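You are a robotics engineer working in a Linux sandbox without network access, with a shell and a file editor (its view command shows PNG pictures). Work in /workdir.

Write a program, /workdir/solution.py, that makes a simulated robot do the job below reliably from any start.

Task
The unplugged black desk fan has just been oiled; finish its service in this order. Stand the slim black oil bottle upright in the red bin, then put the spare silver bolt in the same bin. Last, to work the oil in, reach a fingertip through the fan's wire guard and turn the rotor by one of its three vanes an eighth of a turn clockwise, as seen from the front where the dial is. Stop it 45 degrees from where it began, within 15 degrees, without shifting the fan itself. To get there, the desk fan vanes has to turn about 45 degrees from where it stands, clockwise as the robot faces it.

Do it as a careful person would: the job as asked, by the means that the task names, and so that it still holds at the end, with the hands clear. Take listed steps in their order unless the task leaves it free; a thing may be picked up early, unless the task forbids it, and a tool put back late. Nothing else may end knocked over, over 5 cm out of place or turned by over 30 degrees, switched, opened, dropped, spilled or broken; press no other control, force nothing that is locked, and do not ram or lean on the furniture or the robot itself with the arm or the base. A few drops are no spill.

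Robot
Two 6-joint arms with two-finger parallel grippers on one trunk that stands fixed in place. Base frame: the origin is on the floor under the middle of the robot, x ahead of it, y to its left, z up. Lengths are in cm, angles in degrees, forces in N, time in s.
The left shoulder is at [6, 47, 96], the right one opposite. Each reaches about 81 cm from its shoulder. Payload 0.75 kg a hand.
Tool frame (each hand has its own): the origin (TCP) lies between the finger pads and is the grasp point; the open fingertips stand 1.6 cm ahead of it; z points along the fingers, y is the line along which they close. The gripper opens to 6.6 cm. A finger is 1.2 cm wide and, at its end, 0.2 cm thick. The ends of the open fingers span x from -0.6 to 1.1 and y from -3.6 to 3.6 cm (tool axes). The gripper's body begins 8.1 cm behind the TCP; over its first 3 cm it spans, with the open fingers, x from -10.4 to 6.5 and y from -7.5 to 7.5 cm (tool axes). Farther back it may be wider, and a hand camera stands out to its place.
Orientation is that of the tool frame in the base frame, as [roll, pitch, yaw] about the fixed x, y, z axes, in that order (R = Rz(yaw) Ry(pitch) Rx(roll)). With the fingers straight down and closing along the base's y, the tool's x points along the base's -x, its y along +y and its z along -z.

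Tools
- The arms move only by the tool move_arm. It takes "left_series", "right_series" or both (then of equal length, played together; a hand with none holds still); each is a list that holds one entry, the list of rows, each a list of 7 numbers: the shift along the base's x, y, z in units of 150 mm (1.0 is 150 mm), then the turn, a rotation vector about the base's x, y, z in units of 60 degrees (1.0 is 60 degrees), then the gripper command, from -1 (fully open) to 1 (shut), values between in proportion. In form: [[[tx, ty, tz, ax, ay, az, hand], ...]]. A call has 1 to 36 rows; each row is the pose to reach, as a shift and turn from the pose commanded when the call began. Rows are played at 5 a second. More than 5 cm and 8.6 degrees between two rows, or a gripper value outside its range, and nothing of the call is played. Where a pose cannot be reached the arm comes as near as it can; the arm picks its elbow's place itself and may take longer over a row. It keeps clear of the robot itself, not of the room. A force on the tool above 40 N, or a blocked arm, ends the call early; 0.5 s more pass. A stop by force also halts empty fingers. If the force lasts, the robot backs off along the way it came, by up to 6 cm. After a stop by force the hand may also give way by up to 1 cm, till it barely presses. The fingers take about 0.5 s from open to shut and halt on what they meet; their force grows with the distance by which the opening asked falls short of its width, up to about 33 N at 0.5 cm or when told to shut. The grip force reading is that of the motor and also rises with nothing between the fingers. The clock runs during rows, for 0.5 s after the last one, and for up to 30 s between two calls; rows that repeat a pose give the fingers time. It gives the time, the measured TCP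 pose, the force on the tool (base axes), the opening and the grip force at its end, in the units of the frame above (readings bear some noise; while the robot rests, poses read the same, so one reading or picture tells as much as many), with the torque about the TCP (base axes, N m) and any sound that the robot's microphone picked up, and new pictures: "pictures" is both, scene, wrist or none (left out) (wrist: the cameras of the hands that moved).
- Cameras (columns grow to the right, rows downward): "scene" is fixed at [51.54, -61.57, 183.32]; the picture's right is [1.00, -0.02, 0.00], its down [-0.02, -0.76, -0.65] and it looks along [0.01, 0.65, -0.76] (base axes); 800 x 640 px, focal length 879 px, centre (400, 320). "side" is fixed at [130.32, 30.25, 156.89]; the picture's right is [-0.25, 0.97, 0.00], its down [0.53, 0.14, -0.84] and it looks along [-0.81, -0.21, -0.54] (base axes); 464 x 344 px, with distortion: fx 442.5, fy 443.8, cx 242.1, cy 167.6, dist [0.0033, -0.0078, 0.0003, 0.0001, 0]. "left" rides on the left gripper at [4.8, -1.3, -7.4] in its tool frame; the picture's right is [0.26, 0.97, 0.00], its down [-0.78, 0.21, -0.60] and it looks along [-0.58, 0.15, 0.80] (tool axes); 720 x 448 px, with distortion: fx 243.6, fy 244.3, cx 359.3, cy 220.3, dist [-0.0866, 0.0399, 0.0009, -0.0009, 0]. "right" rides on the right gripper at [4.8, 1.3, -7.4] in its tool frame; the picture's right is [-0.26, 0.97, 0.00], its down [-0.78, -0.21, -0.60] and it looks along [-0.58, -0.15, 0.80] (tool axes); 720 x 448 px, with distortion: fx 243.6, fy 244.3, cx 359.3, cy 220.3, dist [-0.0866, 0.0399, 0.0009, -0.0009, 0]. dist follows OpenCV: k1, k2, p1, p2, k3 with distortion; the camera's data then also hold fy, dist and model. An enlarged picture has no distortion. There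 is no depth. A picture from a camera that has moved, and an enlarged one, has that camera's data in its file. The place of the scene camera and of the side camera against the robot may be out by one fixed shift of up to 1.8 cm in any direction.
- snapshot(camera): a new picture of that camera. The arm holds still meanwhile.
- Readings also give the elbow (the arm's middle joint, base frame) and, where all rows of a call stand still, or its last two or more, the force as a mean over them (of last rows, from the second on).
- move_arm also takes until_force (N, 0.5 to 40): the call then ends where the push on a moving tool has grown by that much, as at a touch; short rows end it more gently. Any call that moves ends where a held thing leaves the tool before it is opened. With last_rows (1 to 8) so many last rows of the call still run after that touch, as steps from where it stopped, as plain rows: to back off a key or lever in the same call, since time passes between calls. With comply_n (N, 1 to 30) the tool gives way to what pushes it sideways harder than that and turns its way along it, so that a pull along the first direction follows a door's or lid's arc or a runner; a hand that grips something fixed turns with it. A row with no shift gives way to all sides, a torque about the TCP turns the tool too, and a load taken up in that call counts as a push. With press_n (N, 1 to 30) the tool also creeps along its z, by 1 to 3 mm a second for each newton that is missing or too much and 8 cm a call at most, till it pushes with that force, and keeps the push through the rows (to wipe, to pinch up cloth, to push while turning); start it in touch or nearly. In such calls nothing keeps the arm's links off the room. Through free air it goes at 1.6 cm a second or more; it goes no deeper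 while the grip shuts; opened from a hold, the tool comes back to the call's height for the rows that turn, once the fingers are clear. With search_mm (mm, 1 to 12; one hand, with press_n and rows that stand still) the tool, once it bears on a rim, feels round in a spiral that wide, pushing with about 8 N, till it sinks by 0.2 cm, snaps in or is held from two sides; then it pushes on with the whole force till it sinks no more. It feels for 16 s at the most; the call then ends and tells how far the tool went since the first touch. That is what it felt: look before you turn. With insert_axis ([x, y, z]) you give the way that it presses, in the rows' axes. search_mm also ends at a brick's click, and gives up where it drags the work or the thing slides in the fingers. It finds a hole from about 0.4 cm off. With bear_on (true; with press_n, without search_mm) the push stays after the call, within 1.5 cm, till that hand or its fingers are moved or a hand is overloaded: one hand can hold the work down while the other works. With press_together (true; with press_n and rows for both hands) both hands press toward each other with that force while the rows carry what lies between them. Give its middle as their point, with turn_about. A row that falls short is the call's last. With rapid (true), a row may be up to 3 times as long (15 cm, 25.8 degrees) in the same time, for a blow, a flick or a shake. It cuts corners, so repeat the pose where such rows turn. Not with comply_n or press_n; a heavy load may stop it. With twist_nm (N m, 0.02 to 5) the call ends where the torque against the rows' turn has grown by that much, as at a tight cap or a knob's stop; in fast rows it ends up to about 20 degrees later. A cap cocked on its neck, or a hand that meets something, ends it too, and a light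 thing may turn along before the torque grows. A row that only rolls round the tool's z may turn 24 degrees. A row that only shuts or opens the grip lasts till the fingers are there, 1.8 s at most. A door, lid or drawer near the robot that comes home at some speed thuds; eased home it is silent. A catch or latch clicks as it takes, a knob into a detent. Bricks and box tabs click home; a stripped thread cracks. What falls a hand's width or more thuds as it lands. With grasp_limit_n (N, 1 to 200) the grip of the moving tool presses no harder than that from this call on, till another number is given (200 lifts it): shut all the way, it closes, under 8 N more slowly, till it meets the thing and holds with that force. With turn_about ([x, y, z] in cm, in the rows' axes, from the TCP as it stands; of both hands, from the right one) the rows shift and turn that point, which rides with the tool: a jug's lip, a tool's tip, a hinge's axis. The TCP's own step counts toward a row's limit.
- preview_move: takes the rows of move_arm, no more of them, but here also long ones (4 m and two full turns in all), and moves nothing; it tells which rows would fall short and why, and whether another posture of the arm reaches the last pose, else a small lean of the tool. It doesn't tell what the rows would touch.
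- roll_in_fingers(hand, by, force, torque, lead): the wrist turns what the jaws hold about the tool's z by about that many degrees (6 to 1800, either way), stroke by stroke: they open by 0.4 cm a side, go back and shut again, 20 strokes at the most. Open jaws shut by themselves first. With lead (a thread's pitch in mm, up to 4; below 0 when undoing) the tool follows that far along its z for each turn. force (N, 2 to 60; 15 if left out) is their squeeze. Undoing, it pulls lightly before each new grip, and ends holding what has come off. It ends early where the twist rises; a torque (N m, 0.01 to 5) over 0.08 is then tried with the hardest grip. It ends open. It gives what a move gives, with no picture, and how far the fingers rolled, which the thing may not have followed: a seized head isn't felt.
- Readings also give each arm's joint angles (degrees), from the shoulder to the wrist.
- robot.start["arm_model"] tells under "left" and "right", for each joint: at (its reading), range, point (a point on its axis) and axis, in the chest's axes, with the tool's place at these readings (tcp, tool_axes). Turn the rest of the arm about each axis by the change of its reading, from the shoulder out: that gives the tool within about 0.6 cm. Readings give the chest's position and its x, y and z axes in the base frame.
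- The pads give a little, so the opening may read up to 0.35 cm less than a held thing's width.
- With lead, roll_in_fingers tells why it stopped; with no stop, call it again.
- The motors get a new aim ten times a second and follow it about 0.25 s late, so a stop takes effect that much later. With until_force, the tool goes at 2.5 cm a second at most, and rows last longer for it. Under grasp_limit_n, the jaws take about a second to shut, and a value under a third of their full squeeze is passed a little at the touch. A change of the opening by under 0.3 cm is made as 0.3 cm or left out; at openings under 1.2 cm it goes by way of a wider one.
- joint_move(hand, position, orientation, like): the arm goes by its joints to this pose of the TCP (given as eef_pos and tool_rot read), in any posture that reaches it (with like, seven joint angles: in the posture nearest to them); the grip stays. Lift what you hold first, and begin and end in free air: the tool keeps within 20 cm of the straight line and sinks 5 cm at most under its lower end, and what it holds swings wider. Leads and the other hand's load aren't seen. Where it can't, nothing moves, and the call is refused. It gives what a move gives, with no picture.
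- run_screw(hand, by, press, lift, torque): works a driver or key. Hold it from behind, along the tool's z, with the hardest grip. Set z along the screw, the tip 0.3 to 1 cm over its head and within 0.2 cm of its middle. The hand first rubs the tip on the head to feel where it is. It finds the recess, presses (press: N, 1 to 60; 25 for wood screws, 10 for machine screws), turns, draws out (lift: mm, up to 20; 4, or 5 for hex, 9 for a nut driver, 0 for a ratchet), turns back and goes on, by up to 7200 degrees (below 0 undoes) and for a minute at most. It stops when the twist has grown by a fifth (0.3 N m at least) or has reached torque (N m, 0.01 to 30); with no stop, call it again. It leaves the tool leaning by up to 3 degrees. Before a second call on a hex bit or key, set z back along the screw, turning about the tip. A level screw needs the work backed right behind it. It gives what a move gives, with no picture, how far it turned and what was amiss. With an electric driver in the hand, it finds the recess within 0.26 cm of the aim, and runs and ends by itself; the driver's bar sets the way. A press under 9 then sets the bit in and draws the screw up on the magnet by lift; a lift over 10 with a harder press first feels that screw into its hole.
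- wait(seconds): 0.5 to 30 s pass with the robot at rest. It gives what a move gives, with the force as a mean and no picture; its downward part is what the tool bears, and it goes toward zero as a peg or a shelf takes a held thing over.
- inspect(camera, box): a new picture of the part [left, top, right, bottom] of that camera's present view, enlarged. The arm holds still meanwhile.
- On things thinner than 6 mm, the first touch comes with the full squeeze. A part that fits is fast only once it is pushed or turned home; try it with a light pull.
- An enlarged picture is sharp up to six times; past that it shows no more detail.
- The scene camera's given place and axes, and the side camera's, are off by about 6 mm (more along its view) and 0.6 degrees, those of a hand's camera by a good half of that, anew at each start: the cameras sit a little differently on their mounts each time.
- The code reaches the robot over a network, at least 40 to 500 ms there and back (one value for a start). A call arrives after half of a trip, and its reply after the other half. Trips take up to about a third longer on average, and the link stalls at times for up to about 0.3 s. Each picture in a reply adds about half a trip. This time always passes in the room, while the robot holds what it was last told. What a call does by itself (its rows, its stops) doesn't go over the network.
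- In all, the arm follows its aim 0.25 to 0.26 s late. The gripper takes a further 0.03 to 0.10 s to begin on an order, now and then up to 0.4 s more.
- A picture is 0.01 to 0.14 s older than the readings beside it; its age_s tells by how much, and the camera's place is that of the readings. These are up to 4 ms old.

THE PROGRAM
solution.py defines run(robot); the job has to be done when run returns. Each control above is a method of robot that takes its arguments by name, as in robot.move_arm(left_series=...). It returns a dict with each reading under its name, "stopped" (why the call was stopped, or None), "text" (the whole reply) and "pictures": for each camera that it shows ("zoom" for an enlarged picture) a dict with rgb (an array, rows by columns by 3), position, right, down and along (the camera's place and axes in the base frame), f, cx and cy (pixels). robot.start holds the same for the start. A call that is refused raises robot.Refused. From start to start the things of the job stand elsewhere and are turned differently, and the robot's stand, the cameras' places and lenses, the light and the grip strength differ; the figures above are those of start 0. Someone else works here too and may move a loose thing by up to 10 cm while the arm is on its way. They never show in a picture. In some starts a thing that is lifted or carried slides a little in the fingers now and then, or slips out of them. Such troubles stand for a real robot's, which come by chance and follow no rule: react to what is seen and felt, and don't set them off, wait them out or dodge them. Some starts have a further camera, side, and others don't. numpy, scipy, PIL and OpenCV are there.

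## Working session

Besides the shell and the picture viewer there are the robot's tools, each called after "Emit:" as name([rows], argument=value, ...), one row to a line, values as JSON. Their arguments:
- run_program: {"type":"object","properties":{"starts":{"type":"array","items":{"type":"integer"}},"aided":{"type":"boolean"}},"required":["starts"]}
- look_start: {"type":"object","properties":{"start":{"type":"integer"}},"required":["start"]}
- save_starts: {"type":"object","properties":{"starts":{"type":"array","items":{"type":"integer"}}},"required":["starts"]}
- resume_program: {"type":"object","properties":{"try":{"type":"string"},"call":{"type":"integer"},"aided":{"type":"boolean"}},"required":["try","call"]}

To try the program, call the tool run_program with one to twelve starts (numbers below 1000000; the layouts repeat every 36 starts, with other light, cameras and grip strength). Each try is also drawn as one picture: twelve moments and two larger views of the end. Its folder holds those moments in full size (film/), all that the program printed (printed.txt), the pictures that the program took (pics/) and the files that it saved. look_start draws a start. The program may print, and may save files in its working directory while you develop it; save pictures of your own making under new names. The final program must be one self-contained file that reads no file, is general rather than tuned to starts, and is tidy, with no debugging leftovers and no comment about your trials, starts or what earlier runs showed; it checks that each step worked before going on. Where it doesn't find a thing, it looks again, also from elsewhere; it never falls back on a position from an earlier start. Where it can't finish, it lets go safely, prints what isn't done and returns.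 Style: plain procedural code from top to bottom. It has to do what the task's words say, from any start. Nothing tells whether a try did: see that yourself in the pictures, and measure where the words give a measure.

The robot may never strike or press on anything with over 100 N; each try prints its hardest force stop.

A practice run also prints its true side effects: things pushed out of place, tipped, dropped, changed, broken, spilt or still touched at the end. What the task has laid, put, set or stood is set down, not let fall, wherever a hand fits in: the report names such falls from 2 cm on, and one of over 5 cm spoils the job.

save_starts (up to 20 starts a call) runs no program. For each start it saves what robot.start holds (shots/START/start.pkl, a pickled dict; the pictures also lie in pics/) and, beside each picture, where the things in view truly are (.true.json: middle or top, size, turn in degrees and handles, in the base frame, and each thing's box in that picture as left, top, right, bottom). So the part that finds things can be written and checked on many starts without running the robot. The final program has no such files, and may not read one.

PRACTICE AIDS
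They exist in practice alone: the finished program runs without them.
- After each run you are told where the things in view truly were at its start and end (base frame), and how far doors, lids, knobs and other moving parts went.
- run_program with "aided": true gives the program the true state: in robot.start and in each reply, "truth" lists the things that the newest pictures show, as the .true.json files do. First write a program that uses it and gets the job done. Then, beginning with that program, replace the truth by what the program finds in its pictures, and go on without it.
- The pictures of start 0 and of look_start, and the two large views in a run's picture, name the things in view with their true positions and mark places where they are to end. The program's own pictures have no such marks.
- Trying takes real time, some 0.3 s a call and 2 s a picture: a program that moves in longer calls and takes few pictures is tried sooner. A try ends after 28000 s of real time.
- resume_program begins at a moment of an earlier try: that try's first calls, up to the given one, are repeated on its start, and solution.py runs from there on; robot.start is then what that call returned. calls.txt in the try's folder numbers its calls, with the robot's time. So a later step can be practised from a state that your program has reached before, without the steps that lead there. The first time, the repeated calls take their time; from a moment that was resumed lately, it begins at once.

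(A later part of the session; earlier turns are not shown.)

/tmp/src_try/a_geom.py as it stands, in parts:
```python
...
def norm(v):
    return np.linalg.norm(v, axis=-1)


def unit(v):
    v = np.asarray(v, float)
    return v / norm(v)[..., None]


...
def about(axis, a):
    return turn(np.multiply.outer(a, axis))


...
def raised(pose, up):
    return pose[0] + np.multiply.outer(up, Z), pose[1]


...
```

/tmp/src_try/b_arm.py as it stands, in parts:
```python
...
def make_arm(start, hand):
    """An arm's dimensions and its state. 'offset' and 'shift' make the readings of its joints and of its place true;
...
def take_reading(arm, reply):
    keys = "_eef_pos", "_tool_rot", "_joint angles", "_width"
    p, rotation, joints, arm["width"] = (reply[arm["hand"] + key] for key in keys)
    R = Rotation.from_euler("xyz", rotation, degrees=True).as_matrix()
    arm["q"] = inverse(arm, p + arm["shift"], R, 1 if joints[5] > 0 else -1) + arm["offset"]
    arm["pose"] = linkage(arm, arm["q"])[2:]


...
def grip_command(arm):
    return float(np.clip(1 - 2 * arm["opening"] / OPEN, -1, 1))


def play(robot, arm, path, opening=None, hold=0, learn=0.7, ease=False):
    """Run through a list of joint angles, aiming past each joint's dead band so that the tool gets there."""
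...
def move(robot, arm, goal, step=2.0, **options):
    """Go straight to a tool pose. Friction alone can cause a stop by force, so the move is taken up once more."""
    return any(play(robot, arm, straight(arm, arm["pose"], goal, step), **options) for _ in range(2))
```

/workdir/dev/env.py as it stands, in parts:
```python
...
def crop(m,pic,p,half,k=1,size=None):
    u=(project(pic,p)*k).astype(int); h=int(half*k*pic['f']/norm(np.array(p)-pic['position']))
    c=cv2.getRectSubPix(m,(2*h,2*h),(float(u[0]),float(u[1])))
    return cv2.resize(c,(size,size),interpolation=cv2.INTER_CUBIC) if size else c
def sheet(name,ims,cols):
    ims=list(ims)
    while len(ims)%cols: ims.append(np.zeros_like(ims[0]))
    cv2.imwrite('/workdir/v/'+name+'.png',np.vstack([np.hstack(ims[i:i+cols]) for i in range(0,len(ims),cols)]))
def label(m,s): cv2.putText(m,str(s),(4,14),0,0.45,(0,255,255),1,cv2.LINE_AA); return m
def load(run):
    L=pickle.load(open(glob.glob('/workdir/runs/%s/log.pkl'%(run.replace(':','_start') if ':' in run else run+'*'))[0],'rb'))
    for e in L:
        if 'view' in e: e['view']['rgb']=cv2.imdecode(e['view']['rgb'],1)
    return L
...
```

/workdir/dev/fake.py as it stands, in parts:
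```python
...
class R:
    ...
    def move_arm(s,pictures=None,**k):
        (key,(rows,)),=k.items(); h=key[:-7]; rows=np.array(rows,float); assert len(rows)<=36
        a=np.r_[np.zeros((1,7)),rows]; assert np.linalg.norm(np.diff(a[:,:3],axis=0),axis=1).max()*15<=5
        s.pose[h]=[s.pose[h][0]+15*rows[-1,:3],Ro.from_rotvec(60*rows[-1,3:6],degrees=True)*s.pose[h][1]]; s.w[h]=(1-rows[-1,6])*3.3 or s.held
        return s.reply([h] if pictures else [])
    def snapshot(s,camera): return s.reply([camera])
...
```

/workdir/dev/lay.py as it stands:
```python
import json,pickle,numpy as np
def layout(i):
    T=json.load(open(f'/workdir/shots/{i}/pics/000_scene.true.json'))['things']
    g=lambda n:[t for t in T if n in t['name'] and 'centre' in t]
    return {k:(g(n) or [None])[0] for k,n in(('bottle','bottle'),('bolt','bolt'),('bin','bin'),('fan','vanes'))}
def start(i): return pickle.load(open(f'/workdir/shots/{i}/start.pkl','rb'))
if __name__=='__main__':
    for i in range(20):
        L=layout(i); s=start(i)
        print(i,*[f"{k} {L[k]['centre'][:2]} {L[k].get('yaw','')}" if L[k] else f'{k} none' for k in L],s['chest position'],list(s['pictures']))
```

View /workdir/v/y3a.png

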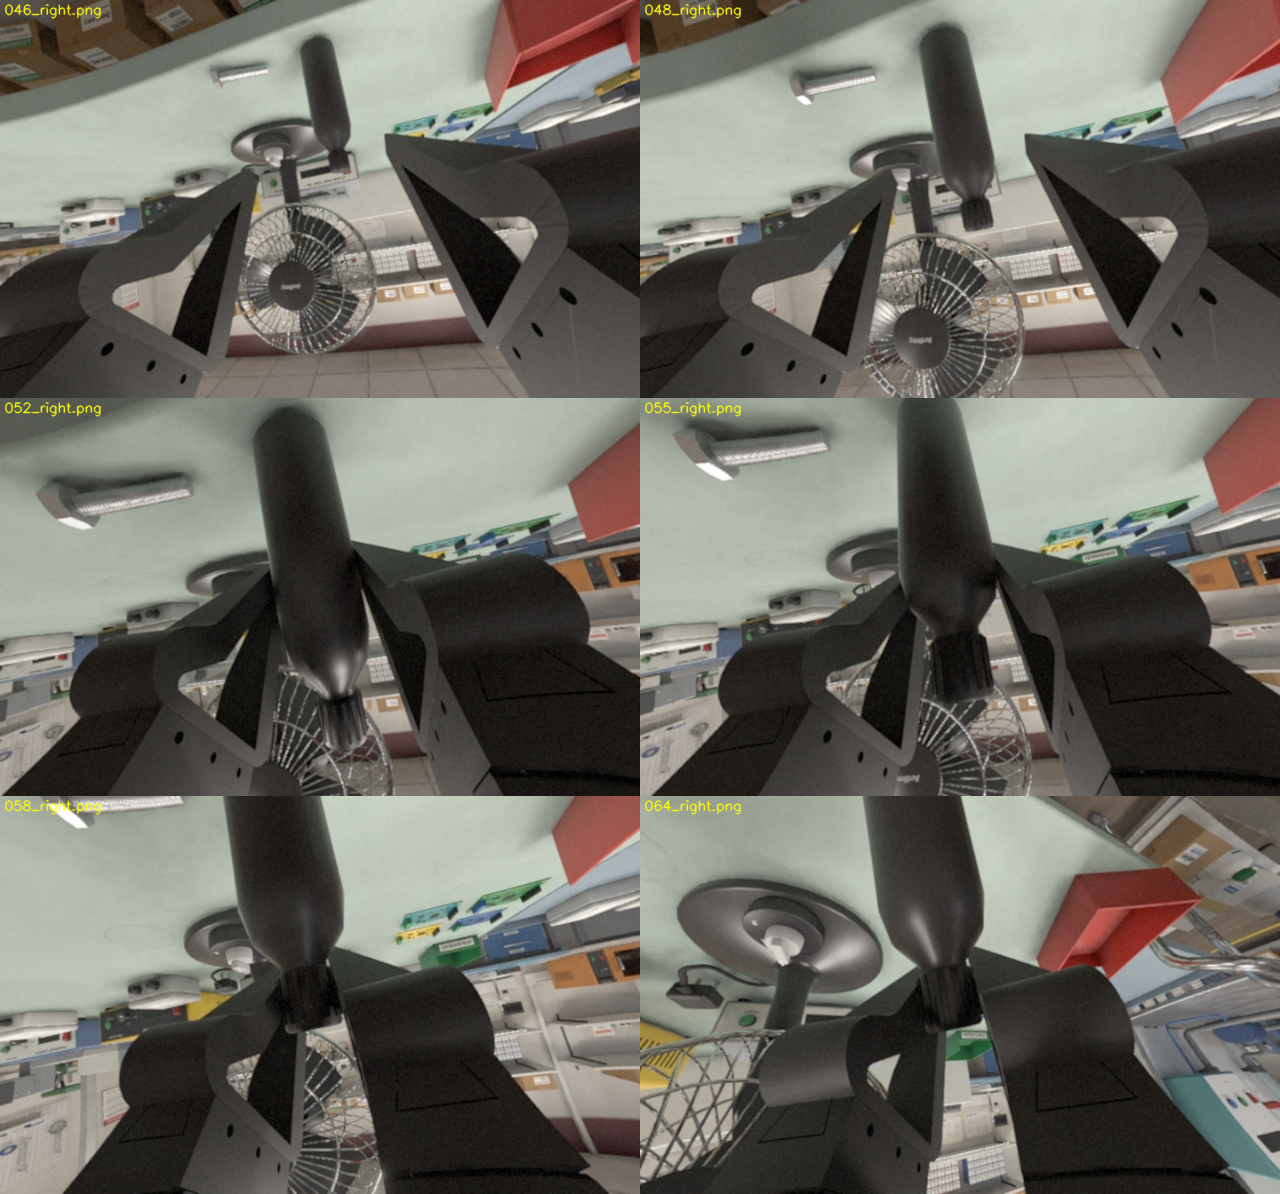

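View /workdir/v/y3.png

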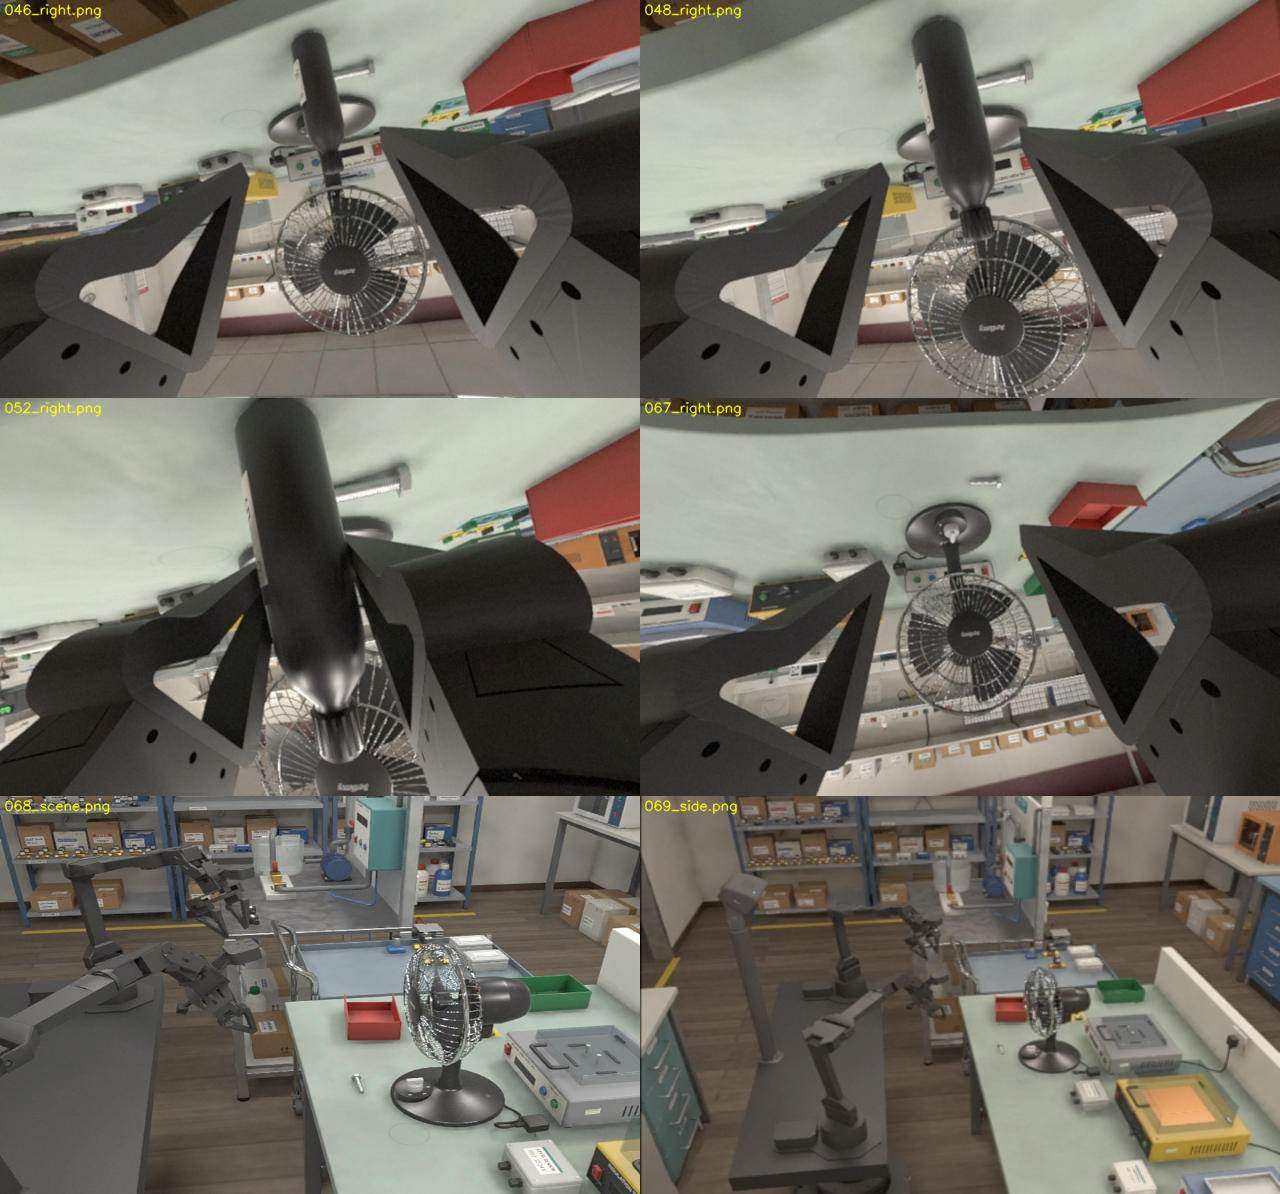

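```bash
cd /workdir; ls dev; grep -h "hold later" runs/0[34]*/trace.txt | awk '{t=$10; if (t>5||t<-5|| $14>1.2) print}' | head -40
```

```text
b1.py
b2.py
b3.py
c1.py
c2.py
e1.py
e10.py
e11.py
e12.py
e2.py
e3.py
e4.py
e5.py
e6.py
e7.py
e8.py
e9.py
ed.py
env.py
ev.py
f4.py
f5.py
fake.py
fan1.py
fan2.py
fan3.py
fanX.pkl
fanX3.pkl
fing.pkl
fing1.py
fing2.py
g1.py
g2.py
h1.py
h10.py
h11.py
h12.py
h13.py
h14.py
h2.py
h3.py
h4.py
h5.py
h6.py
h7.py
h8.py
h9.py
k1.py
k2.py
k3.py
k4.py
k5.py
k6.py
k7.py
l1.py
l2.py
l3.py
lay.py
lib0.py
lint.py
look.py
look2.py
models.py
p1.py
p2.py
plot.py
q1.py
q2.py
q3.py
r1.py
r2.py
r3.py
r4.py
r5.py
rot.py
s1.py
s2.py
s21.py
s22.py
s23.py
s24.py
s25.py
s3.py
s30.py
s31.py
shape.py
sim.py
sv.py
t1.py
t2.py
t3.py
t4.py
t40.py
t41.py
t42.py
t43.py
t44.pkl
t44.py
t45.py
t46.py
t47.py
t48.py
t5.py
t6.py
t7.py
t8.py
trace.py
tri.py
u1.py
u2.py
v1.py
v2.py
v3.py
vane1.py
vis0.py
w1.py
w2.py
w3.py
w4.py
w5.py
x13.py
x14.py
x15.py
x16.py
x17.py
x30.py
x31.py
x32.py
xlib.py
y1.py
y2.py
y3.py
[42 213s]  hold later w 3.26 ax -158 turn 22.1 along 0.1->2.7 d 2.7 tilt 7 true 10 [ 50.2 -10.5  92.7] d[-0.  -0.4  0.7]
[44 212s]  hold later w 3.29 ax -153 turn 13.2 along 0.5->2.6 d 2.1 tilt 2 true 1 [50.7 -1.9 93.6] d[-0.3 -0.2  0. ]
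[42 204s]  hold later w 3.27 ax -150 turn 16.9 along 0.4->1.9 d 1.6 tilt 2 true 1 [51.  -5.8 94. ] d[ 0.2  0.4 -0.1]
[42 210s]  hold later w 3.27 ax -149 turn 34.9 along 0.5->3.9 d 3.7 tilt 20 true 3 [53.1 -6.2 92.4] d[ 1.3 -1.2 -1.9]
[75 270s]  hold later w 3.20 ax -114 turn -5.1 along 3.9->4.0 d 0.6 tilt 5 true 23 [ 58.1  19.1 101.3] d[ 0.5 -0.5 -2.2]
[42 205s]  hold later w 3.26 ax -141 turn 14.7 along -0.4->1.9 d 2.4 tilt 1 true 1 [ 58.9 -15.5  93.7] d[ 0.2 -0.  -0.4]
[86 309s]  hold later w 3.06 ax -155 turn -18.2 along 0.1->1.0 d 0.8 tilt 3 true 1 [53.7 -6.  94.4] d[ 0.3 -0.2  0.5]
[42 202s]  hold later w 3.25 ax -145 turn 19.2 along 1.1->4.0 d 3.1 tilt 5 true 5 [51.7 -5.  92.5] d[ 0.5 -0.4 -0.2]
[86 326s]  hold later w 3.36 ax -131 turn 18.9 along -0.1->2.8 d 2.9 tilt 0 true 1 [ 55.2 -14.9  93.4] d[ 0.4 -0.5 -0.5]
[54 268s]  hold later w 3.17 ax -41 turn -21.7 along 0.6->2.9 d 2.7 tilt 21 true 44 [66.7 13.  98.7] d[ 0.9 -0.  -2.3]
[45 219s]  hold later w 3.28 ax -143 turn 5.2 along 0.6->1.6 d 1.0 tilt 5 true 4 [ 64.   23.8 100.5] d[-0.2  1.  -0.3]
[39 206s]  hold later w 3.22 ax -142 turn 12.2 along -0.4->0.8 d 1.3 tilt 12 true 12 [56.7 -4.8 93.1] d[0.2 0.  0.2]
[94 376s]  hold later w 3.16 ax -155 turn -16.8 along 0.6->0.4 d 0.8 tilt 17 true 1 [ 69.5  10.5 101.8] d[-0.1  0.4  0.4]
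[98 392s]  hold later w 3.16 ax -172 turn 15.6 along 0.4->0.5 d 0.5 tilt 16 true 17 [ 62.7   3.3 101.2] d[0.3 0.1 0.2]
[41 208s]  hold later w 3.16 ax -139 turn 11.8 along 0.6->2.1 d 1.7 tilt 12 true 11 [51.1 -5.4 92.4] d[ 0.5 -0.5 -0.3]
[39 214s]  hold later w 3.24 ax -136 turn 10.2 along -0.2->1.6 d 1.9 tilt 10 true 10 [55.3  0.5 92. ] d[-0.1 -0.3  0.1]
[41 218s]  hold later w 3.21 ax -126 turn -3.0 along 1.6->3.5 d 1.9 tilt 6 true 7 [55.3  0.5 92.4] d[-0.2 -0.2  0.1]
```

```bash
cd /workdir && cat > solution.py <<'E'
def run(robot):
    print(robot.start["text"][:900])
    for k in range(5):
        r = robot.snapshot(camera="scene")
        print(r.get("time_s"), [(t["name"], t.get("centre"), t.get("tilt"), t.get("yaw")) for t in r.get("truth", []) if "bottle" in t["name"]])
    r = robot.snapshot(camera="right")
    print(r["text"][:300])
E
```

```text
(no output)
```

Emit:
resume_program(try="041_start3323", call=39, aided=true)

```text
start 3323: the program ran to its end; ended at 216 s after 6 calls; force stops 0; side effects: sealed contact oil bottle tipped; sealed contact oil bottle is still touched; picture: runs/042_start3323/film.png
truly, at the start (base frame, cm): sealed contact oil bottle middle [51.4, -12.2, 91.5], turned -6.0 degrees; bolt middle [57.6, -8.5, 85.9], turned -90.0 degrees; rework bin middle [65.9, 18.8, 88.0], turned 172.0 degrees; desk fan vanes middle [69.3, -15.0, 111.5], turned to -0.0 degrees (shut 0.0, open 180.0)
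truly, at the end (base frame, cm): sealed contact oil bottle middle [48.3, -11.5, 90.5], turned -9.0 degrees; rework bin top [65.9, 18.8, 85.3], turned 172.0 degrees; bolt middle [57.6, -8.5, 85.9], turned -90.0 degrees; rework bin middle [65.9, 18.8, 88.0], turned 172.0 degrees; desk fan vanes middle [69.3, -15.0, 111.5], turned to -0.0 degrees (shut 0.0, open 180.0); desk fan speed dial middle [66.5, -15.0, 89.7], turned to 0.0 degrees (shut 0.0, open 120.0); desk fan middle [73.5, -15.0, 104.9], turned -90.0 degrees; desk fan cord middle [81.1, -24.7, 86.1]; desk fan plug middle [83.8, -29.0, 87.1], turned -89.0 degrees; programming jig power switch middle [88.6, -4.0, 89.8], turned to -7.0 degrees (shut -7.0, open 7.0); programming jig flash key middle [88.8, -20.5, 89.6], slid to -0.0 (shut 0.0, open 0.3); flashed board middle [81.0, 13.0, 85.6], turned -90.0 degrees; programming jig test key middle [88.8, -25.0, 89.6], slid to -0.0 (shut 0.0, open 0.3); level sensor middle [78.6, -41.0, 87.5], turned -90.0 degrees
truly, parts that move: desk fan vanes turns from 0 (shut) to 180 (open) degrees: -0 at the start, -0 to -0 on the way, -0 at the end; desk fan speed dial turns from 0 (shut) to 120 (open) degrees: 0 at the start, 0 to 0 on the way, 0 at the end; insulation tester power switch turns from -7 (shut) to 7 (open) degrees: -7 at the start, -7 to -7 on the way, -7 at the end; programming jig power switch turns from -7 (shut) to 7 (open) degrees: -7 at the start, -7 to -7 on the way, -7 at the end; programming jig flash key slides from 0 (shut) to 3 (open) mm: -0 at the start, -0 to -0 on the way, -0 at the end; programming jig test key slides from 0 (shut) to 3 (open) mm: -0 at the start, -0 to -0 on the way, -0 at the end
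time_s: 213.8
left_eef_pos: [37.52, 19.44, 116.8]
left_tool_rot: [-179.8, 27.9, 145.7]
left_wrist_force: [0.1, 0.0, -0.5]
left_ft_torque: [-0.02, 0.03, 0.02]
left_width: 6.6
left_grasp_force: 0.1
left_joint angles: [43.0, -4.3, 0.0, 78.6, -3.9, 78.1, 8.4]
left_elbow: [8.71, 44.51, 126.39]
right_eef_pos: [53.01, -13.28, 93.84]
right_tool_rot: [-173.6, 51.7, -176.7]
right_wrist_force: [-0.9, -2.3, -0.2]
right_ft_torque: [0.2, 0.02, 0.21]
right_width: 0.0
right_grasp_force: 24.0
right_joint angles: [48.2, 29.6, 0.0, 86.1, -60.8, 46.1, 85.5]
right_elbow: [19.3, -32.09, 119.1]
right joints allow a turn about the tool's z of: [90.0, -260.0]
chest position: [-0.0, -0.0, 96.01]
chest axes: [[1.0, 0.0, 0.0], [0.0, 1.0, 0.0], [0.0, 0.0, 1.0]]
stopped in row 5 (right hand): the held thing left the tool; the commanded pose is now the measured one
None [('sealed contact oil bottle', [48.3, -11.5, 90.5], 45, -9.0)]
None [('sealed contact oil bottle', [48.3, -11.5, 90.5], 45, -9.0)]
None [('sealed contact oil bottle', [48.3, -11.5, 90.5], 45, -9.0)]
None [('sealed contact oil bottle', [48.3, -11.5, 90.5], 45, -9.0)]
None [('sealed contact oil bottle', [48.3, -11.5, 90.5], 45, -9.0)]
taken
```

```bash
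cd /workdir && ls runs/042_start3323/pics runs/042_start3323/film; cat > dev/y4.py <<'E'
exec(open('/workdir/dev/env.py').read())
ims=[]
for f in sys.argv[1:]:
    m=cv2.imread(f); m=np.clip(255*(m/255.)**0.7,0,255).astype(np.uint8)
    if 'scene' in f:
        j=json.load(open(f[:-4]+'.json')); j={k:np.array(v) if isinstance(v,list) else v for k,v in j.items()}
        m=crop(m,j,np.array([50,-12,91.]),16,size=640)[121:519]
    ims.append(label(cv2.resize(m,(640,398)),f.split('/')[-1]))
sheet('y4',ims,2)
E
python3 dev/y4.py $(ls runs/042_start3323/pics/*scene.png | tail -1) $(ls runs/042_start3323/pics/*right.png | tail -1)
```

```text
runs/042_start3323/film:
00_0s.png
01_25s.png
02_50s.png
03_70s.png
04_88s.png
05_109s.png
06_122s.png
07_162s.png
08_211s.png
09_214s.png
10_215s.png
11_216s.png

runs/042_start3323/pics:
056_scene.json
056_scene.png
057_scene.json
057_scene.png
058_scene.json
058_scene.png
059_scene.json
059_scene.png
060_scene.json
060_scene.png
061_right.json
061_right.png
```

View /workdir/v/y4.png

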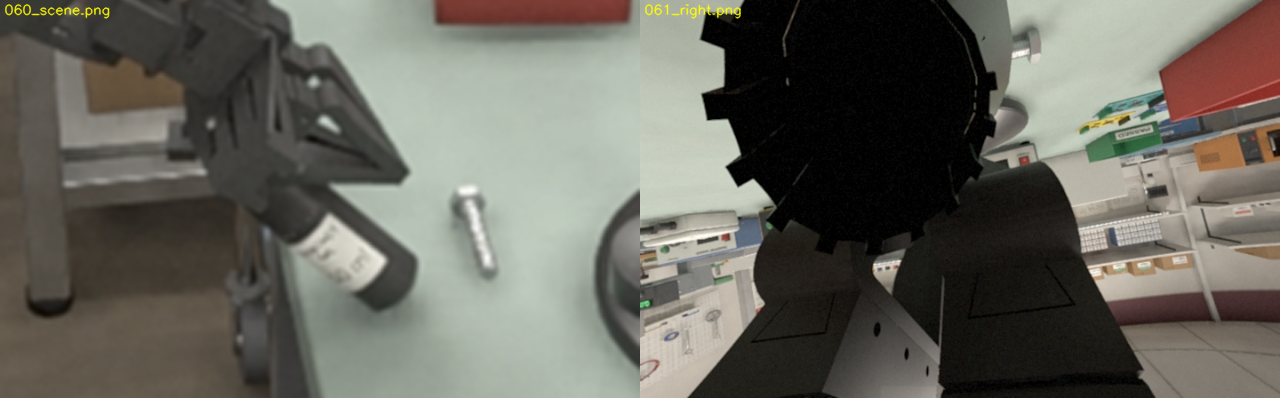

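```bash
cd /workdir && cat > solution.py <<'E'
def run(robot):
    r = robot.start
    print(r["right_eef_pos"], r["right_tool_rot"], r["right_width"], r["right_grasp_force"])
    for k in range(20):
        r = robot.move_arm(right_series=[[[0, 0, 0.3 / 15, 0, 0, 0, 1]]], pictures="scene")
        print(r["time_s"], r["right_eef_pos"], r["right_tool_rot"], r["right_width"], r["right_grasp_force"], r["stopped"],
              [(t.get("centre"), t.get("tilt")) for t in r.get("truth", []) if "bottle" in t["name"]])
        if r["stopped"]: break
E
```

```text
(no output)
```

Emit:
resume_program(try="041_start3323", call=38, aided=true)

```text
start 3323: the program ran to its end; ended at 232 s after 20 calls; force stops 0; side effects: sealed contact oil bottle is still touched; picture: runs/043_start3323/film.png
truly, at the start (base frame, cm): sealed contact oil bottle middle [51.4, -12.2, 91.5], turned -6.0 degrees; bolt middle [57.6, -8.5, 85.9], turned -90.0 degrees; rework bin middle [65.9, 18.8, 88.0], turned 172.0 degrees; desk fan vanes middle [69.3, -15.0, 111.5], turned to -0.0 degrees (shut 0.0, open 180.0)
truly, at the end (base frame, cm): sealed contact oil bottle middle [50.0, -12.0, 93.6], turned -7.0 degrees; bolt middle [57.6, -8.5, 85.9], turned -90.0 degrees; rework bin middle [65.9, 18.8, 88.0], turned 172.0 degrees; desk fan vanes middle [69.3, -15.0, 111.5], turned to -0.0 degrees (shut 0.0, open 180.0); desk fan speed dial middle [66.5, -15.0, 89.7], turned to 0.0 degrees (shut 0.0, open 120.0); desk fan middle [73.5, -15.0, 104.9], turned -90.0 degrees; desk fan cord middle [81.1, -24.7, 86.1]; desk fan plug middle [83.8, -29.0, 87.1], turned -89.0 degrees; programming jig power switch middle [88.6, -4.0, 89.8], turned to -7.0 degrees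 (shut -7.0, open 7.0); programming jig flash key middle [88.8, -20.5, 89.6], slid to -0.0 (shut 0.0, open 0.3); programming jig test key middle [88.8, -25.0, 89.6], slid to -0.0 (shut 0.0, open 0.3); flashed board middle [81.0, 13.0, 85.6], turned -90.0 degrees; level sensor middle [78.6, -41.0, 87.5], turned -90.0 degrees
truly, parts that move: desk fan vanes turns from 0 (shut) to 180 (open) degrees: -0 at the start, -0 to -0 on the way, -0 at the end; desk fan speed dial turns from 0 (shut) to 120 (open) degrees: 0 at the start, 0 to 0 on the way, 0 at the end; insulation tester power switch turns from -7 (shut) to 7 (open) degrees: -7 at the start, -7 to -7 on the way, -7 at the end; programming jig power switch turns from -7 (shut) to 7 (open) degrees: -7 at the start, -7 to -7 on the way, -7 at the end; programming jig flash key slides from 0 (shut) to 3 (open) mm: -0 at the start, -0 to -0 on the way, -0 at the end; programming jig test key slides from 0 (shut) to 3 (open) mm: -0 at the start, -0 to -0 on the way, -0 at the end
[53.16, -13.25, 91.27] [-173.4, 52.1, -176.6] 3.19 32.5
211.8 [53.13, -13.3, 91.25] [-172.8, 51.9, -176.1] 3.19 32.6 None [([51.5, -12.1, 91.5], 0)]
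213.0 [53.11, -13.31, 91.28] [-172.6, 51.7, -175.9] 3.19 32.4 None [([51.4, -12.1, 91.5], 0)]
214.0 [53.1, -13.31, 91.27] [-172.3, 51.4, -175.6] 3.19 32.9 None [([51.4, -12.1, 91.5], 1)]
215.0 [53.1, -13.36, 91.25] [-171.9, 51.1, -175.3] 3.19 32.5 None [([51.4, -12.2, 91.5], 1)]
215.9 [53.1, -13.41, 91.3] [-171.6, 50.9, -175.2] 3.19 32.8 None [([51.5, -12.2, 91.6], 1)]
217.0 [53.1, -13.42, 91.32] [-171.4, 50.8, -175.0] 3.19 32.2 None [([51.4, -12.2, 91.6], 1)]
218.0 [53.11, -13.42, 91.42] [-171.2, 50.6, -174.9] 3.19 32.4 None [([51.5, -12.2, 91.7], 1)]
219.0 [53.1, -13.47, 91.53] [-170.7, 50.4, -174.7] 3.19 32.8 None [([51.5, -12.3, 91.8], 2)]
220.0 [53.11, -13.46, 91.63] [-170.5, 50.2, -174.5] 3.19 32.1 None [([51.5, -12.3, 92.0], 2)]
221.0 [53.09, -13.48, 91.72] [-170.3, 50.0, -174.3] 3.19 32.4 None [([51.5, -12.3, 92.1], 2)]
222.0 [53.08, -13.43, 91.96] [-170.3, 50.0, -174.2] 3.19 32.4 None [([51.5, -12.2, 92.3], 2)]
223.0 [53.11, -13.44, 92.25] [-170.2, 50.0, -174.2] 3.19 32.5 None [([51.5, -12.2, 92.6], 2)]
224.5 [53.09, -13.34, 92.7] [-170.8, 50.0, -174.6] 2.57 30.3 None [([49.9, -12.1, 91.6], 27)]
225.5 [53.07, -13.37, 92.82] [-170.7, 49.9, -174.6] 2.57 30.3 None [([49.9, -12.2, 91.8], 27)]
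226.5 [53.07, -13.35, 93.24] [-170.6, 49.9, -174.5] 2.56 30.6 None [([49.9, -12.1, 92.2], 27)]
227.5 [53.13, -13.33, 93.49] [-170.6, 49.9, -174.5] 2.56 30.8 None [([49.9, -12.1, 92.5], 27)]
228.5 [53.17, -13.3, 93.74] [-170.6, 49.9, -174.6] 2.56 31.0 None [([50.0, -12.1, 92.7], 27)]
229.6 [53.18, -13.31, 93.92] [-170.6, 49.9, -174.5] 2.56 30.7 None [([50.0, -12.1, 92.9], 27)]
230.6 [53.17, -13.37, 94.22] [-170.6, 49.9, -174.6] 2.56 30.5 None [([50.0, -12.1, 93.2], 27)]
231.6 [53.21, -13.27, 94.57] [-170.7, 49.9, -174.6] 2.56 30.7 None [([50.0, -12.1, 93.6], 27)]
```

```bash
cd /workdir && cat > dev/z1.py <<'E'
def show(r):
    print(r["time_s"], r["right_eef_pos"], r["right_width"], r["right_grasp_force"], r["stopped"],
          [(t.get("centre"), t.get("tilt")) for t in r.get("truth", []) if "bottle" in t["name"]])
def run(robot):
    r = robot.move_arm(right_series=[[[0, 0, 0, 0, 0, 0, GRIP]] * 3], pictures="scene", **KW); show(r)
    r = robot.move_arm(right_series=[[[0, 0, z / 15, 0, 0, 0, GRIP] for z in (2.9, 3.5, 4.1, 4.7, 5.3)]], pictures="scene"); show(r)
    for k in range(4):
        if r["stopped"]: break
        r = robot.move_arm(right_series=[[[0, 0, z / 15, 0, 0, 0, GRIP] for z in (.6, 1.2, 1.8)]], pictures="scene"); show(r)
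E
(cat dev/z1.py; echo 'GRIP=1; KW=dict(grasp_limit_n=5)') > solution.py
```

```text
(no output)
```

Emit:
resume_program(try="041_start3323", call=38, aided=true)

```text
start 3323: the program ran to its end; ended at 220 s after 6 calls; force stops 0; side effects: sealed contact oil bottle is still touched; picture: runs/044_start3323/film.png
truly, at the start (base frame, cm): sealed contact oil bottle middle [51.4, -12.2, 91.5], turned -6.0 degrees; bolt middle [57.6, -8.5, 85.9], turned -90.0 degrees; rework bin middle [65.9, 18.8, 88.0], turned 172.0 degrees; desk fan vanes middle [69.3, -15.0, 111.5], turned to -0.0 degrees (shut 0.0, open 180.0)
truly, at the end (base frame, cm): sealed contact oil bottle middle [52.0, -12.1, 99.3], turned -8.0 degrees; bolt middle [57.6, -8.5, 85.9], turned -90.0 degrees; rework bin middle [65.9, 18.8, 88.0], turned 172.0 degrees; desk fan vanes middle [69.3, -15.0, 111.5], turned to -0.0 degrees (shut 0.0, open 180.0); desk fan speed dial middle [66.5, -15.0, 89.7], turned to 0.0 degrees (shut 0.0, open 120.0); desk fan middle [73.5, -15.0, 104.9], turned -90.0 degrees; desk fan cord middle [81.1, -24.7, 86.1]; desk fan plug middle [83.8, -29.0, 87.1], turned -89.0 degrees; programming jig power switch middle [88.6, -4.0, 89.8], turned to -7.0 degrees (shut -7.0, open 7.0); programming jig flash key middle [88.8, -20.5, 89.6], slid to -0.0 (shut 0.0, open 0.3); programming jig test key middle [88.8, -25.0, 89.6], slid to -0.0 (shut 0.0, open 0.3); flashed board middle [81.0, 13.0, 85.6], turned -90.0 degrees; level sensor middle [78.6, -41.0, 87.5], turned -90.0 degrees
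truly, parts that move: desk fan vanes turns from 0 (shut) to 180 (open) degrees: -0 at the start, -0 to -0 on the way, -0 at the end; desk fan speed dial turns from 0 (shut) to 120 (open) degrees: 0 at the start, 0 to 0 on the way, 0 at the end; programming jig power switch turns from -7 (shut) to 7 (open) degrees: -7 at the start, -7 to -7 on the way, -7 at the end; programming jig flash key slides from 0 (shut) to 3 (open) mm: -0 at the start, -0 to -0 on the way, -0 at the end; programming jig test key slides from 0 (shut) to 3 (open) mm: -0 at the start, -0 to -0 on the way, -0 at the end
212.2 [53.18, -13.26, 91.24] 3.29 6.9 None [([51.5, -12.1, 91.5], 0)]
214.5 [53.15, -13.46, 93.98] 3.25 3.2 None [([51.5, -12.3, 92.1], 7)]
215.9 [53.25, -13.36, 95.73] 3.25 3.1 None [([51.7, -12.2, 93.9], 7)]
217.3 [53.3, -13.35, 97.5] 3.25 2.6 None [([51.7, -12.2, 95.7], 7)]
218.7 [53.46, -13.17, 99.25] 3.25 3.4 None [([51.9, -12.1, 97.5], 7)]
220.1 [53.47, -13.16, 101.04] 3.25 3.2 None [([52.0, -12.1, 99.3], 8)]
```

```bash
cd /workdir; (cat dev/z1.py; echo 'GRIP=1-2*3.15/6.6; KW={}') > solution.py
```

```text
(no output)
```

Emit:
resume_program(try="041_start3323", call=38, aided=true)

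```text
start 3323: the program ran to its end; ended at 220 s after 6 calls; force stops 0; side effects: sealed contact oil bottle is still touched; picture: runs/045_start3323/film.png
truly, at the start (base frame, cm): sealed contact oil bottle middle [51.4, -12.2, 91.5], turned -6.0 degrees; bolt middle [57.6, -8.5, 85.9], turned -90.0 degrees; rework bin middle [65.9, 18.8, 88.0], turned 172.0 degrees; desk fan vanes middle [69.3, -15.0, 111.5], turned to -0.0 degrees (shut 0.0, open 180.0)
truly, at the end (base frame, cm): sealed contact oil bottle middle [52.0, -12.0, 101.7], turned -7.0 degrees; bolt middle [57.6, -8.5, 85.9], turned -90.0 degrees; rework bin middle [65.9, 18.8, 88.0], turned 172.0 degrees; desk fan vanes middle [69.3, -15.0, 111.5], turned to -0.0 degrees (shut 0.0, open 180.0); desk fan speed dial middle [66.5, -15.0, 89.7], turned to 0.0 degrees (shut 0.0, open 120.0); desk fan middle [73.5, -15.0, 104.9], turned -90.0 degrees; desk fan cord middle [81.1, -24.7, 86.1]; desk fan plug middle [83.8, -29.0, 87.1], turned -89.0 degrees; programming jig power switch middle [88.6, -4.0, 89.8], turned to -7.0 degrees (shut -7.0, open 7.0); programming jig flash key middle [88.8, -20.5, 89.6], slid to -0.0 (shut 0.0, open 0.3); programming jig test key middle [88.8, -25.0, 89.6], slid to -0.0 (shut 0.0, open 0.3); flashed board middle [81.0, 13.0, 85.6], turned -90.0 degrees; level sensor middle [78.6, -41.0, 87.5], turned -90.0 degrees
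truly, parts that move: desk fan vanes turns from 0 (shut) to 180 (open) degrees: -0 at the start, -0 to -0 on the way, -0 at the end; desk fan speed dial turns from 0 (shut) to 120 (open) degrees: 0 at the start, 0 to 0 on the way, 0 at the end; programming jig power switch turns from -7 (shut) to 7 (open) degrees: -7 at the start, -7 to -7 on the way, -7 at the end; programming jig flash key slides from 0 (shut) to 3 (open) mm: -0 at the start, -0 to -0 on the way, -0 at the end; programming jig test key slides from 0 (shut) to 3 (open) mm: -0 at the start, -0 to -0 on the way, -0 at the end
212.2 [53.16, -13.25, 91.26] 3.19 32.6 None [([51.5, -12.1, 91.5], 0)]
214.0 [53.12, -13.38, 93.96] 3.19 32.8 None [([51.6, -12.2, 94.3], 2)]
215.3 [53.24, -13.37, 95.79] 3.19 32.7 None [([51.7, -12.2, 96.2], 2)]
216.7 [53.3, -13.33, 97.54] 3.19 32.7 None [([51.8, -12.1, 98.0], 2)]
218.1 [53.43, -13.21, 99.21] 3.19 32.8 None [([51.9, -12.0, 99.8], 2)]
219.5 [53.5, -13.17, 101.07] 3.19 32.2 None [([52.0, -12.0, 101.6], 2)]
```

```bash
cd /workdir && cat > dev/z2.py <<'E'


# ---- dev probe: repeated lifts at several squeezes
import pickle
np.set_printoptions(precision=1, suppress=True)
def run(robot):
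    st = pickle.load(open('/workdir/shots/0/start.pkl', 'rb'))
    arm = make_arm({**robot.start, 'arm_model': st['arm_model']}, HAND)
    arm['opening'] = 0; arm['aim'] = arm['q'] - arm['lag'].mean(0)
    def see(**kw):
        r = robot.move_arm(**{HAND + '_series': [[[0] * 6 + [grip_command(arm)]] * (3 if kw else 1)]}, pictures='scene', **kw); take_reading(arm, r)
        t = [t for t in r['truth'] if 'bottle' in t['name']]
        return (np.array(t[0]['centre']), t[0]['tilt'], r[HAND + '_grasp_force']) if t else (np.zeros(3), 99, 0)
    home = arm['pose']; c0, _, _ = see()
    for F in FORCES:
        arm['opening'] = 0
        c, tilt, f = see(grasp_limit_n=F)
        rel = c - arm['pose'][0]; out = 'F %g w %.2f f %.1f t %d:' % (F, arm['width'], f, tilt)
        for goal in (raised(home, 3), (home[0] + [3, 6, 6], home[1]), raised(home, 4)):
            move(robot, arm, goal, step=0.7, learn=0)
            c, tilt, f = see(); d = c - arm['pose'][0] - rel
            out += ' | %s t%d w%.2f f%.1f' % (d, tilt, arm['width'], f) if norm(d) > 0.6 or tilt > 4 else ' | ok'
            if arm['width'] < 0.5: print(out); return
        print(out, flush=True)
        R = np.eye(3)
        if tilt > 4:
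            back = unit(-arm['pose'][1][:, 2] * [1, 1, 0]); R = about(unit(np.cross(back, Z)), tilt)
        p = c0 + R @ (arm['pose'][0] - c)
        move(robot, arm, (p - 0.2 * Z, R @ arm['pose'][1]), step=0.5, learn=0)
        play(robot, arm, [arm['q']], opening=5.6, hold=3, learn=0)
        move(robot, arm, home, step=0.5)
        c, tilt, _ = see()
        if tilt > 5: print('fell', c, tilt); return
        move(robot, arm, (home[0] + (c - c0) * [1, 1, 0], home[1]), step=0.5)
E
(cat src/[a-z]_*.py dev/z2.py; echo 'HAND="right"; FORCES=[5,8,3,5,8,12,5,8,3,12,5,8]') > solution.py
```

```text
(no output)
```

Emit:
resume_program(try="041_start3323", call=38, aided=true)

```text
start 3323: the program ran to its end; ended at 459 s after 145 calls; force stops 0; side effects: none; picture: runs/046_start3323/film.png
truly, at the start (base frame, cm): sealed contact oil bottle middle [51.4, -12.2, 91.5], turned -6.0 degrees; bolt middle [57.6, -8.5, 85.9], turned -90.0 degrees; rework bin middle [65.9, 18.8, 88.0], turned 172.0 degrees; desk fan vanes middle [69.3, -15.0, 111.5], turned to -0.0 degrees (shut 0.0, open 180.0)
truly, at the end (base frame, cm): sealed contact oil bottle middle [51.4, -12.0, 91.5], turned -12.0 degrees; bolt middle [57.6, -8.5, 85.9], turned -90.0 degrees; rework bin middle [65.9, 18.8, 88.0], turned 172.0 degrees; desk fan vanes middle [69.3, -15.0, 111.5], turned to -0.0 degrees (shut 0.0, open 180.0); desk fan speed dial middle [66.5, -15.0, 89.7], turned to 0.0 degrees (shut 0.0, open 120.0); desk fan middle [73.5, -15.0, 104.9], turned -90.0 degrees; desk fan cord middle [81.1, -24.7, 86.1]; desk fan plug middle [83.8, -29.0, 87.1], turned -89.0 degrees; programming jig power switch middle [88.6, -4.0, 89.8], turned to -7.0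 degrees (shut -7.0, open 7.0); programming jig flash key middle [88.8, -20.5, 89.6], slid to -0.0 (shut 0.0, open 0.3); flashed board middle [81.0, 13.0, 85.6], turned -90.0 degrees; programming jig test key middle [88.8, -25.0, 89.6], slid to -0.0 (shut 0.0, open 0.3); level sensor middle [78.6, -41.0, 87.5], turned -90.0 degrees
truly, parts that move: desk fan vanes turns from 0 (shut) to 180 (open) degrees: -0 at the start, -0 to -0 on the way, -0 at the end; desk fan speed dial turns from 0 (shut) to 120 (open) degrees: 0 at the start, 0 to 0 on the way, 0 at the end; programming jig power switch turns from -7 (shut) to 7 (open) degrees: -7 at the start, -7 to -7 on the way, -7 at the end; programming jig flash key slides from 0 (shut) to 3 (open) mm: -0 at the start, -0 to -0 on the way, -0 at the end; programming jig test key slides from 0 (shut) to 3 (open) mm: -0 at the start, -0 to -0 on the way, -0 at the end
F 5 w 3.29 f 6.7 t 0: | [ 0.1  0.  -2. ] t7 w3.29 f3.9 | [ 0.2 -0.1 -1.8] t6 w3.29 f4.0 | [ 0.1  0.  -1.9] t5 w3.29 f4.8
F 8 w 3.22 f 7.5 t 0: | ok | ok | ok
F 3 w 3.31 f 5.6 t 0: | ok | ok | ok
F 5 w 3.25 f 3.7 t 0: | ok | ok | ok
F 8 w 3.31 f 7.6 t 0: | ok | ok | ok
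F 12 w 3.15 f 10.0 t 0: | ok | ok | ok
F 5 w 3.35 f 6.4 t 0: | ok | ok | ok
F 8 w 3.21 f 6.0 t 0: | ok | ok | ok
F 3 w 3.29 f 5.8 t 0: | ok | ok | ok
F 12 w 3.25 f 9.3 t 0: | ok | ok | ok
F 5 w 3.31 f 6.8 t 0: | ok | ok | ok
F 8 w 3.20 f 7.1 t 0: | ok | ok | ok
```

```bash
cd /workdir && (cat src/[a-z]_*.py dev/z2.py; echo 'HAND="right"; FORCES=[10]') > solution.py
```

```text
(no output)
```

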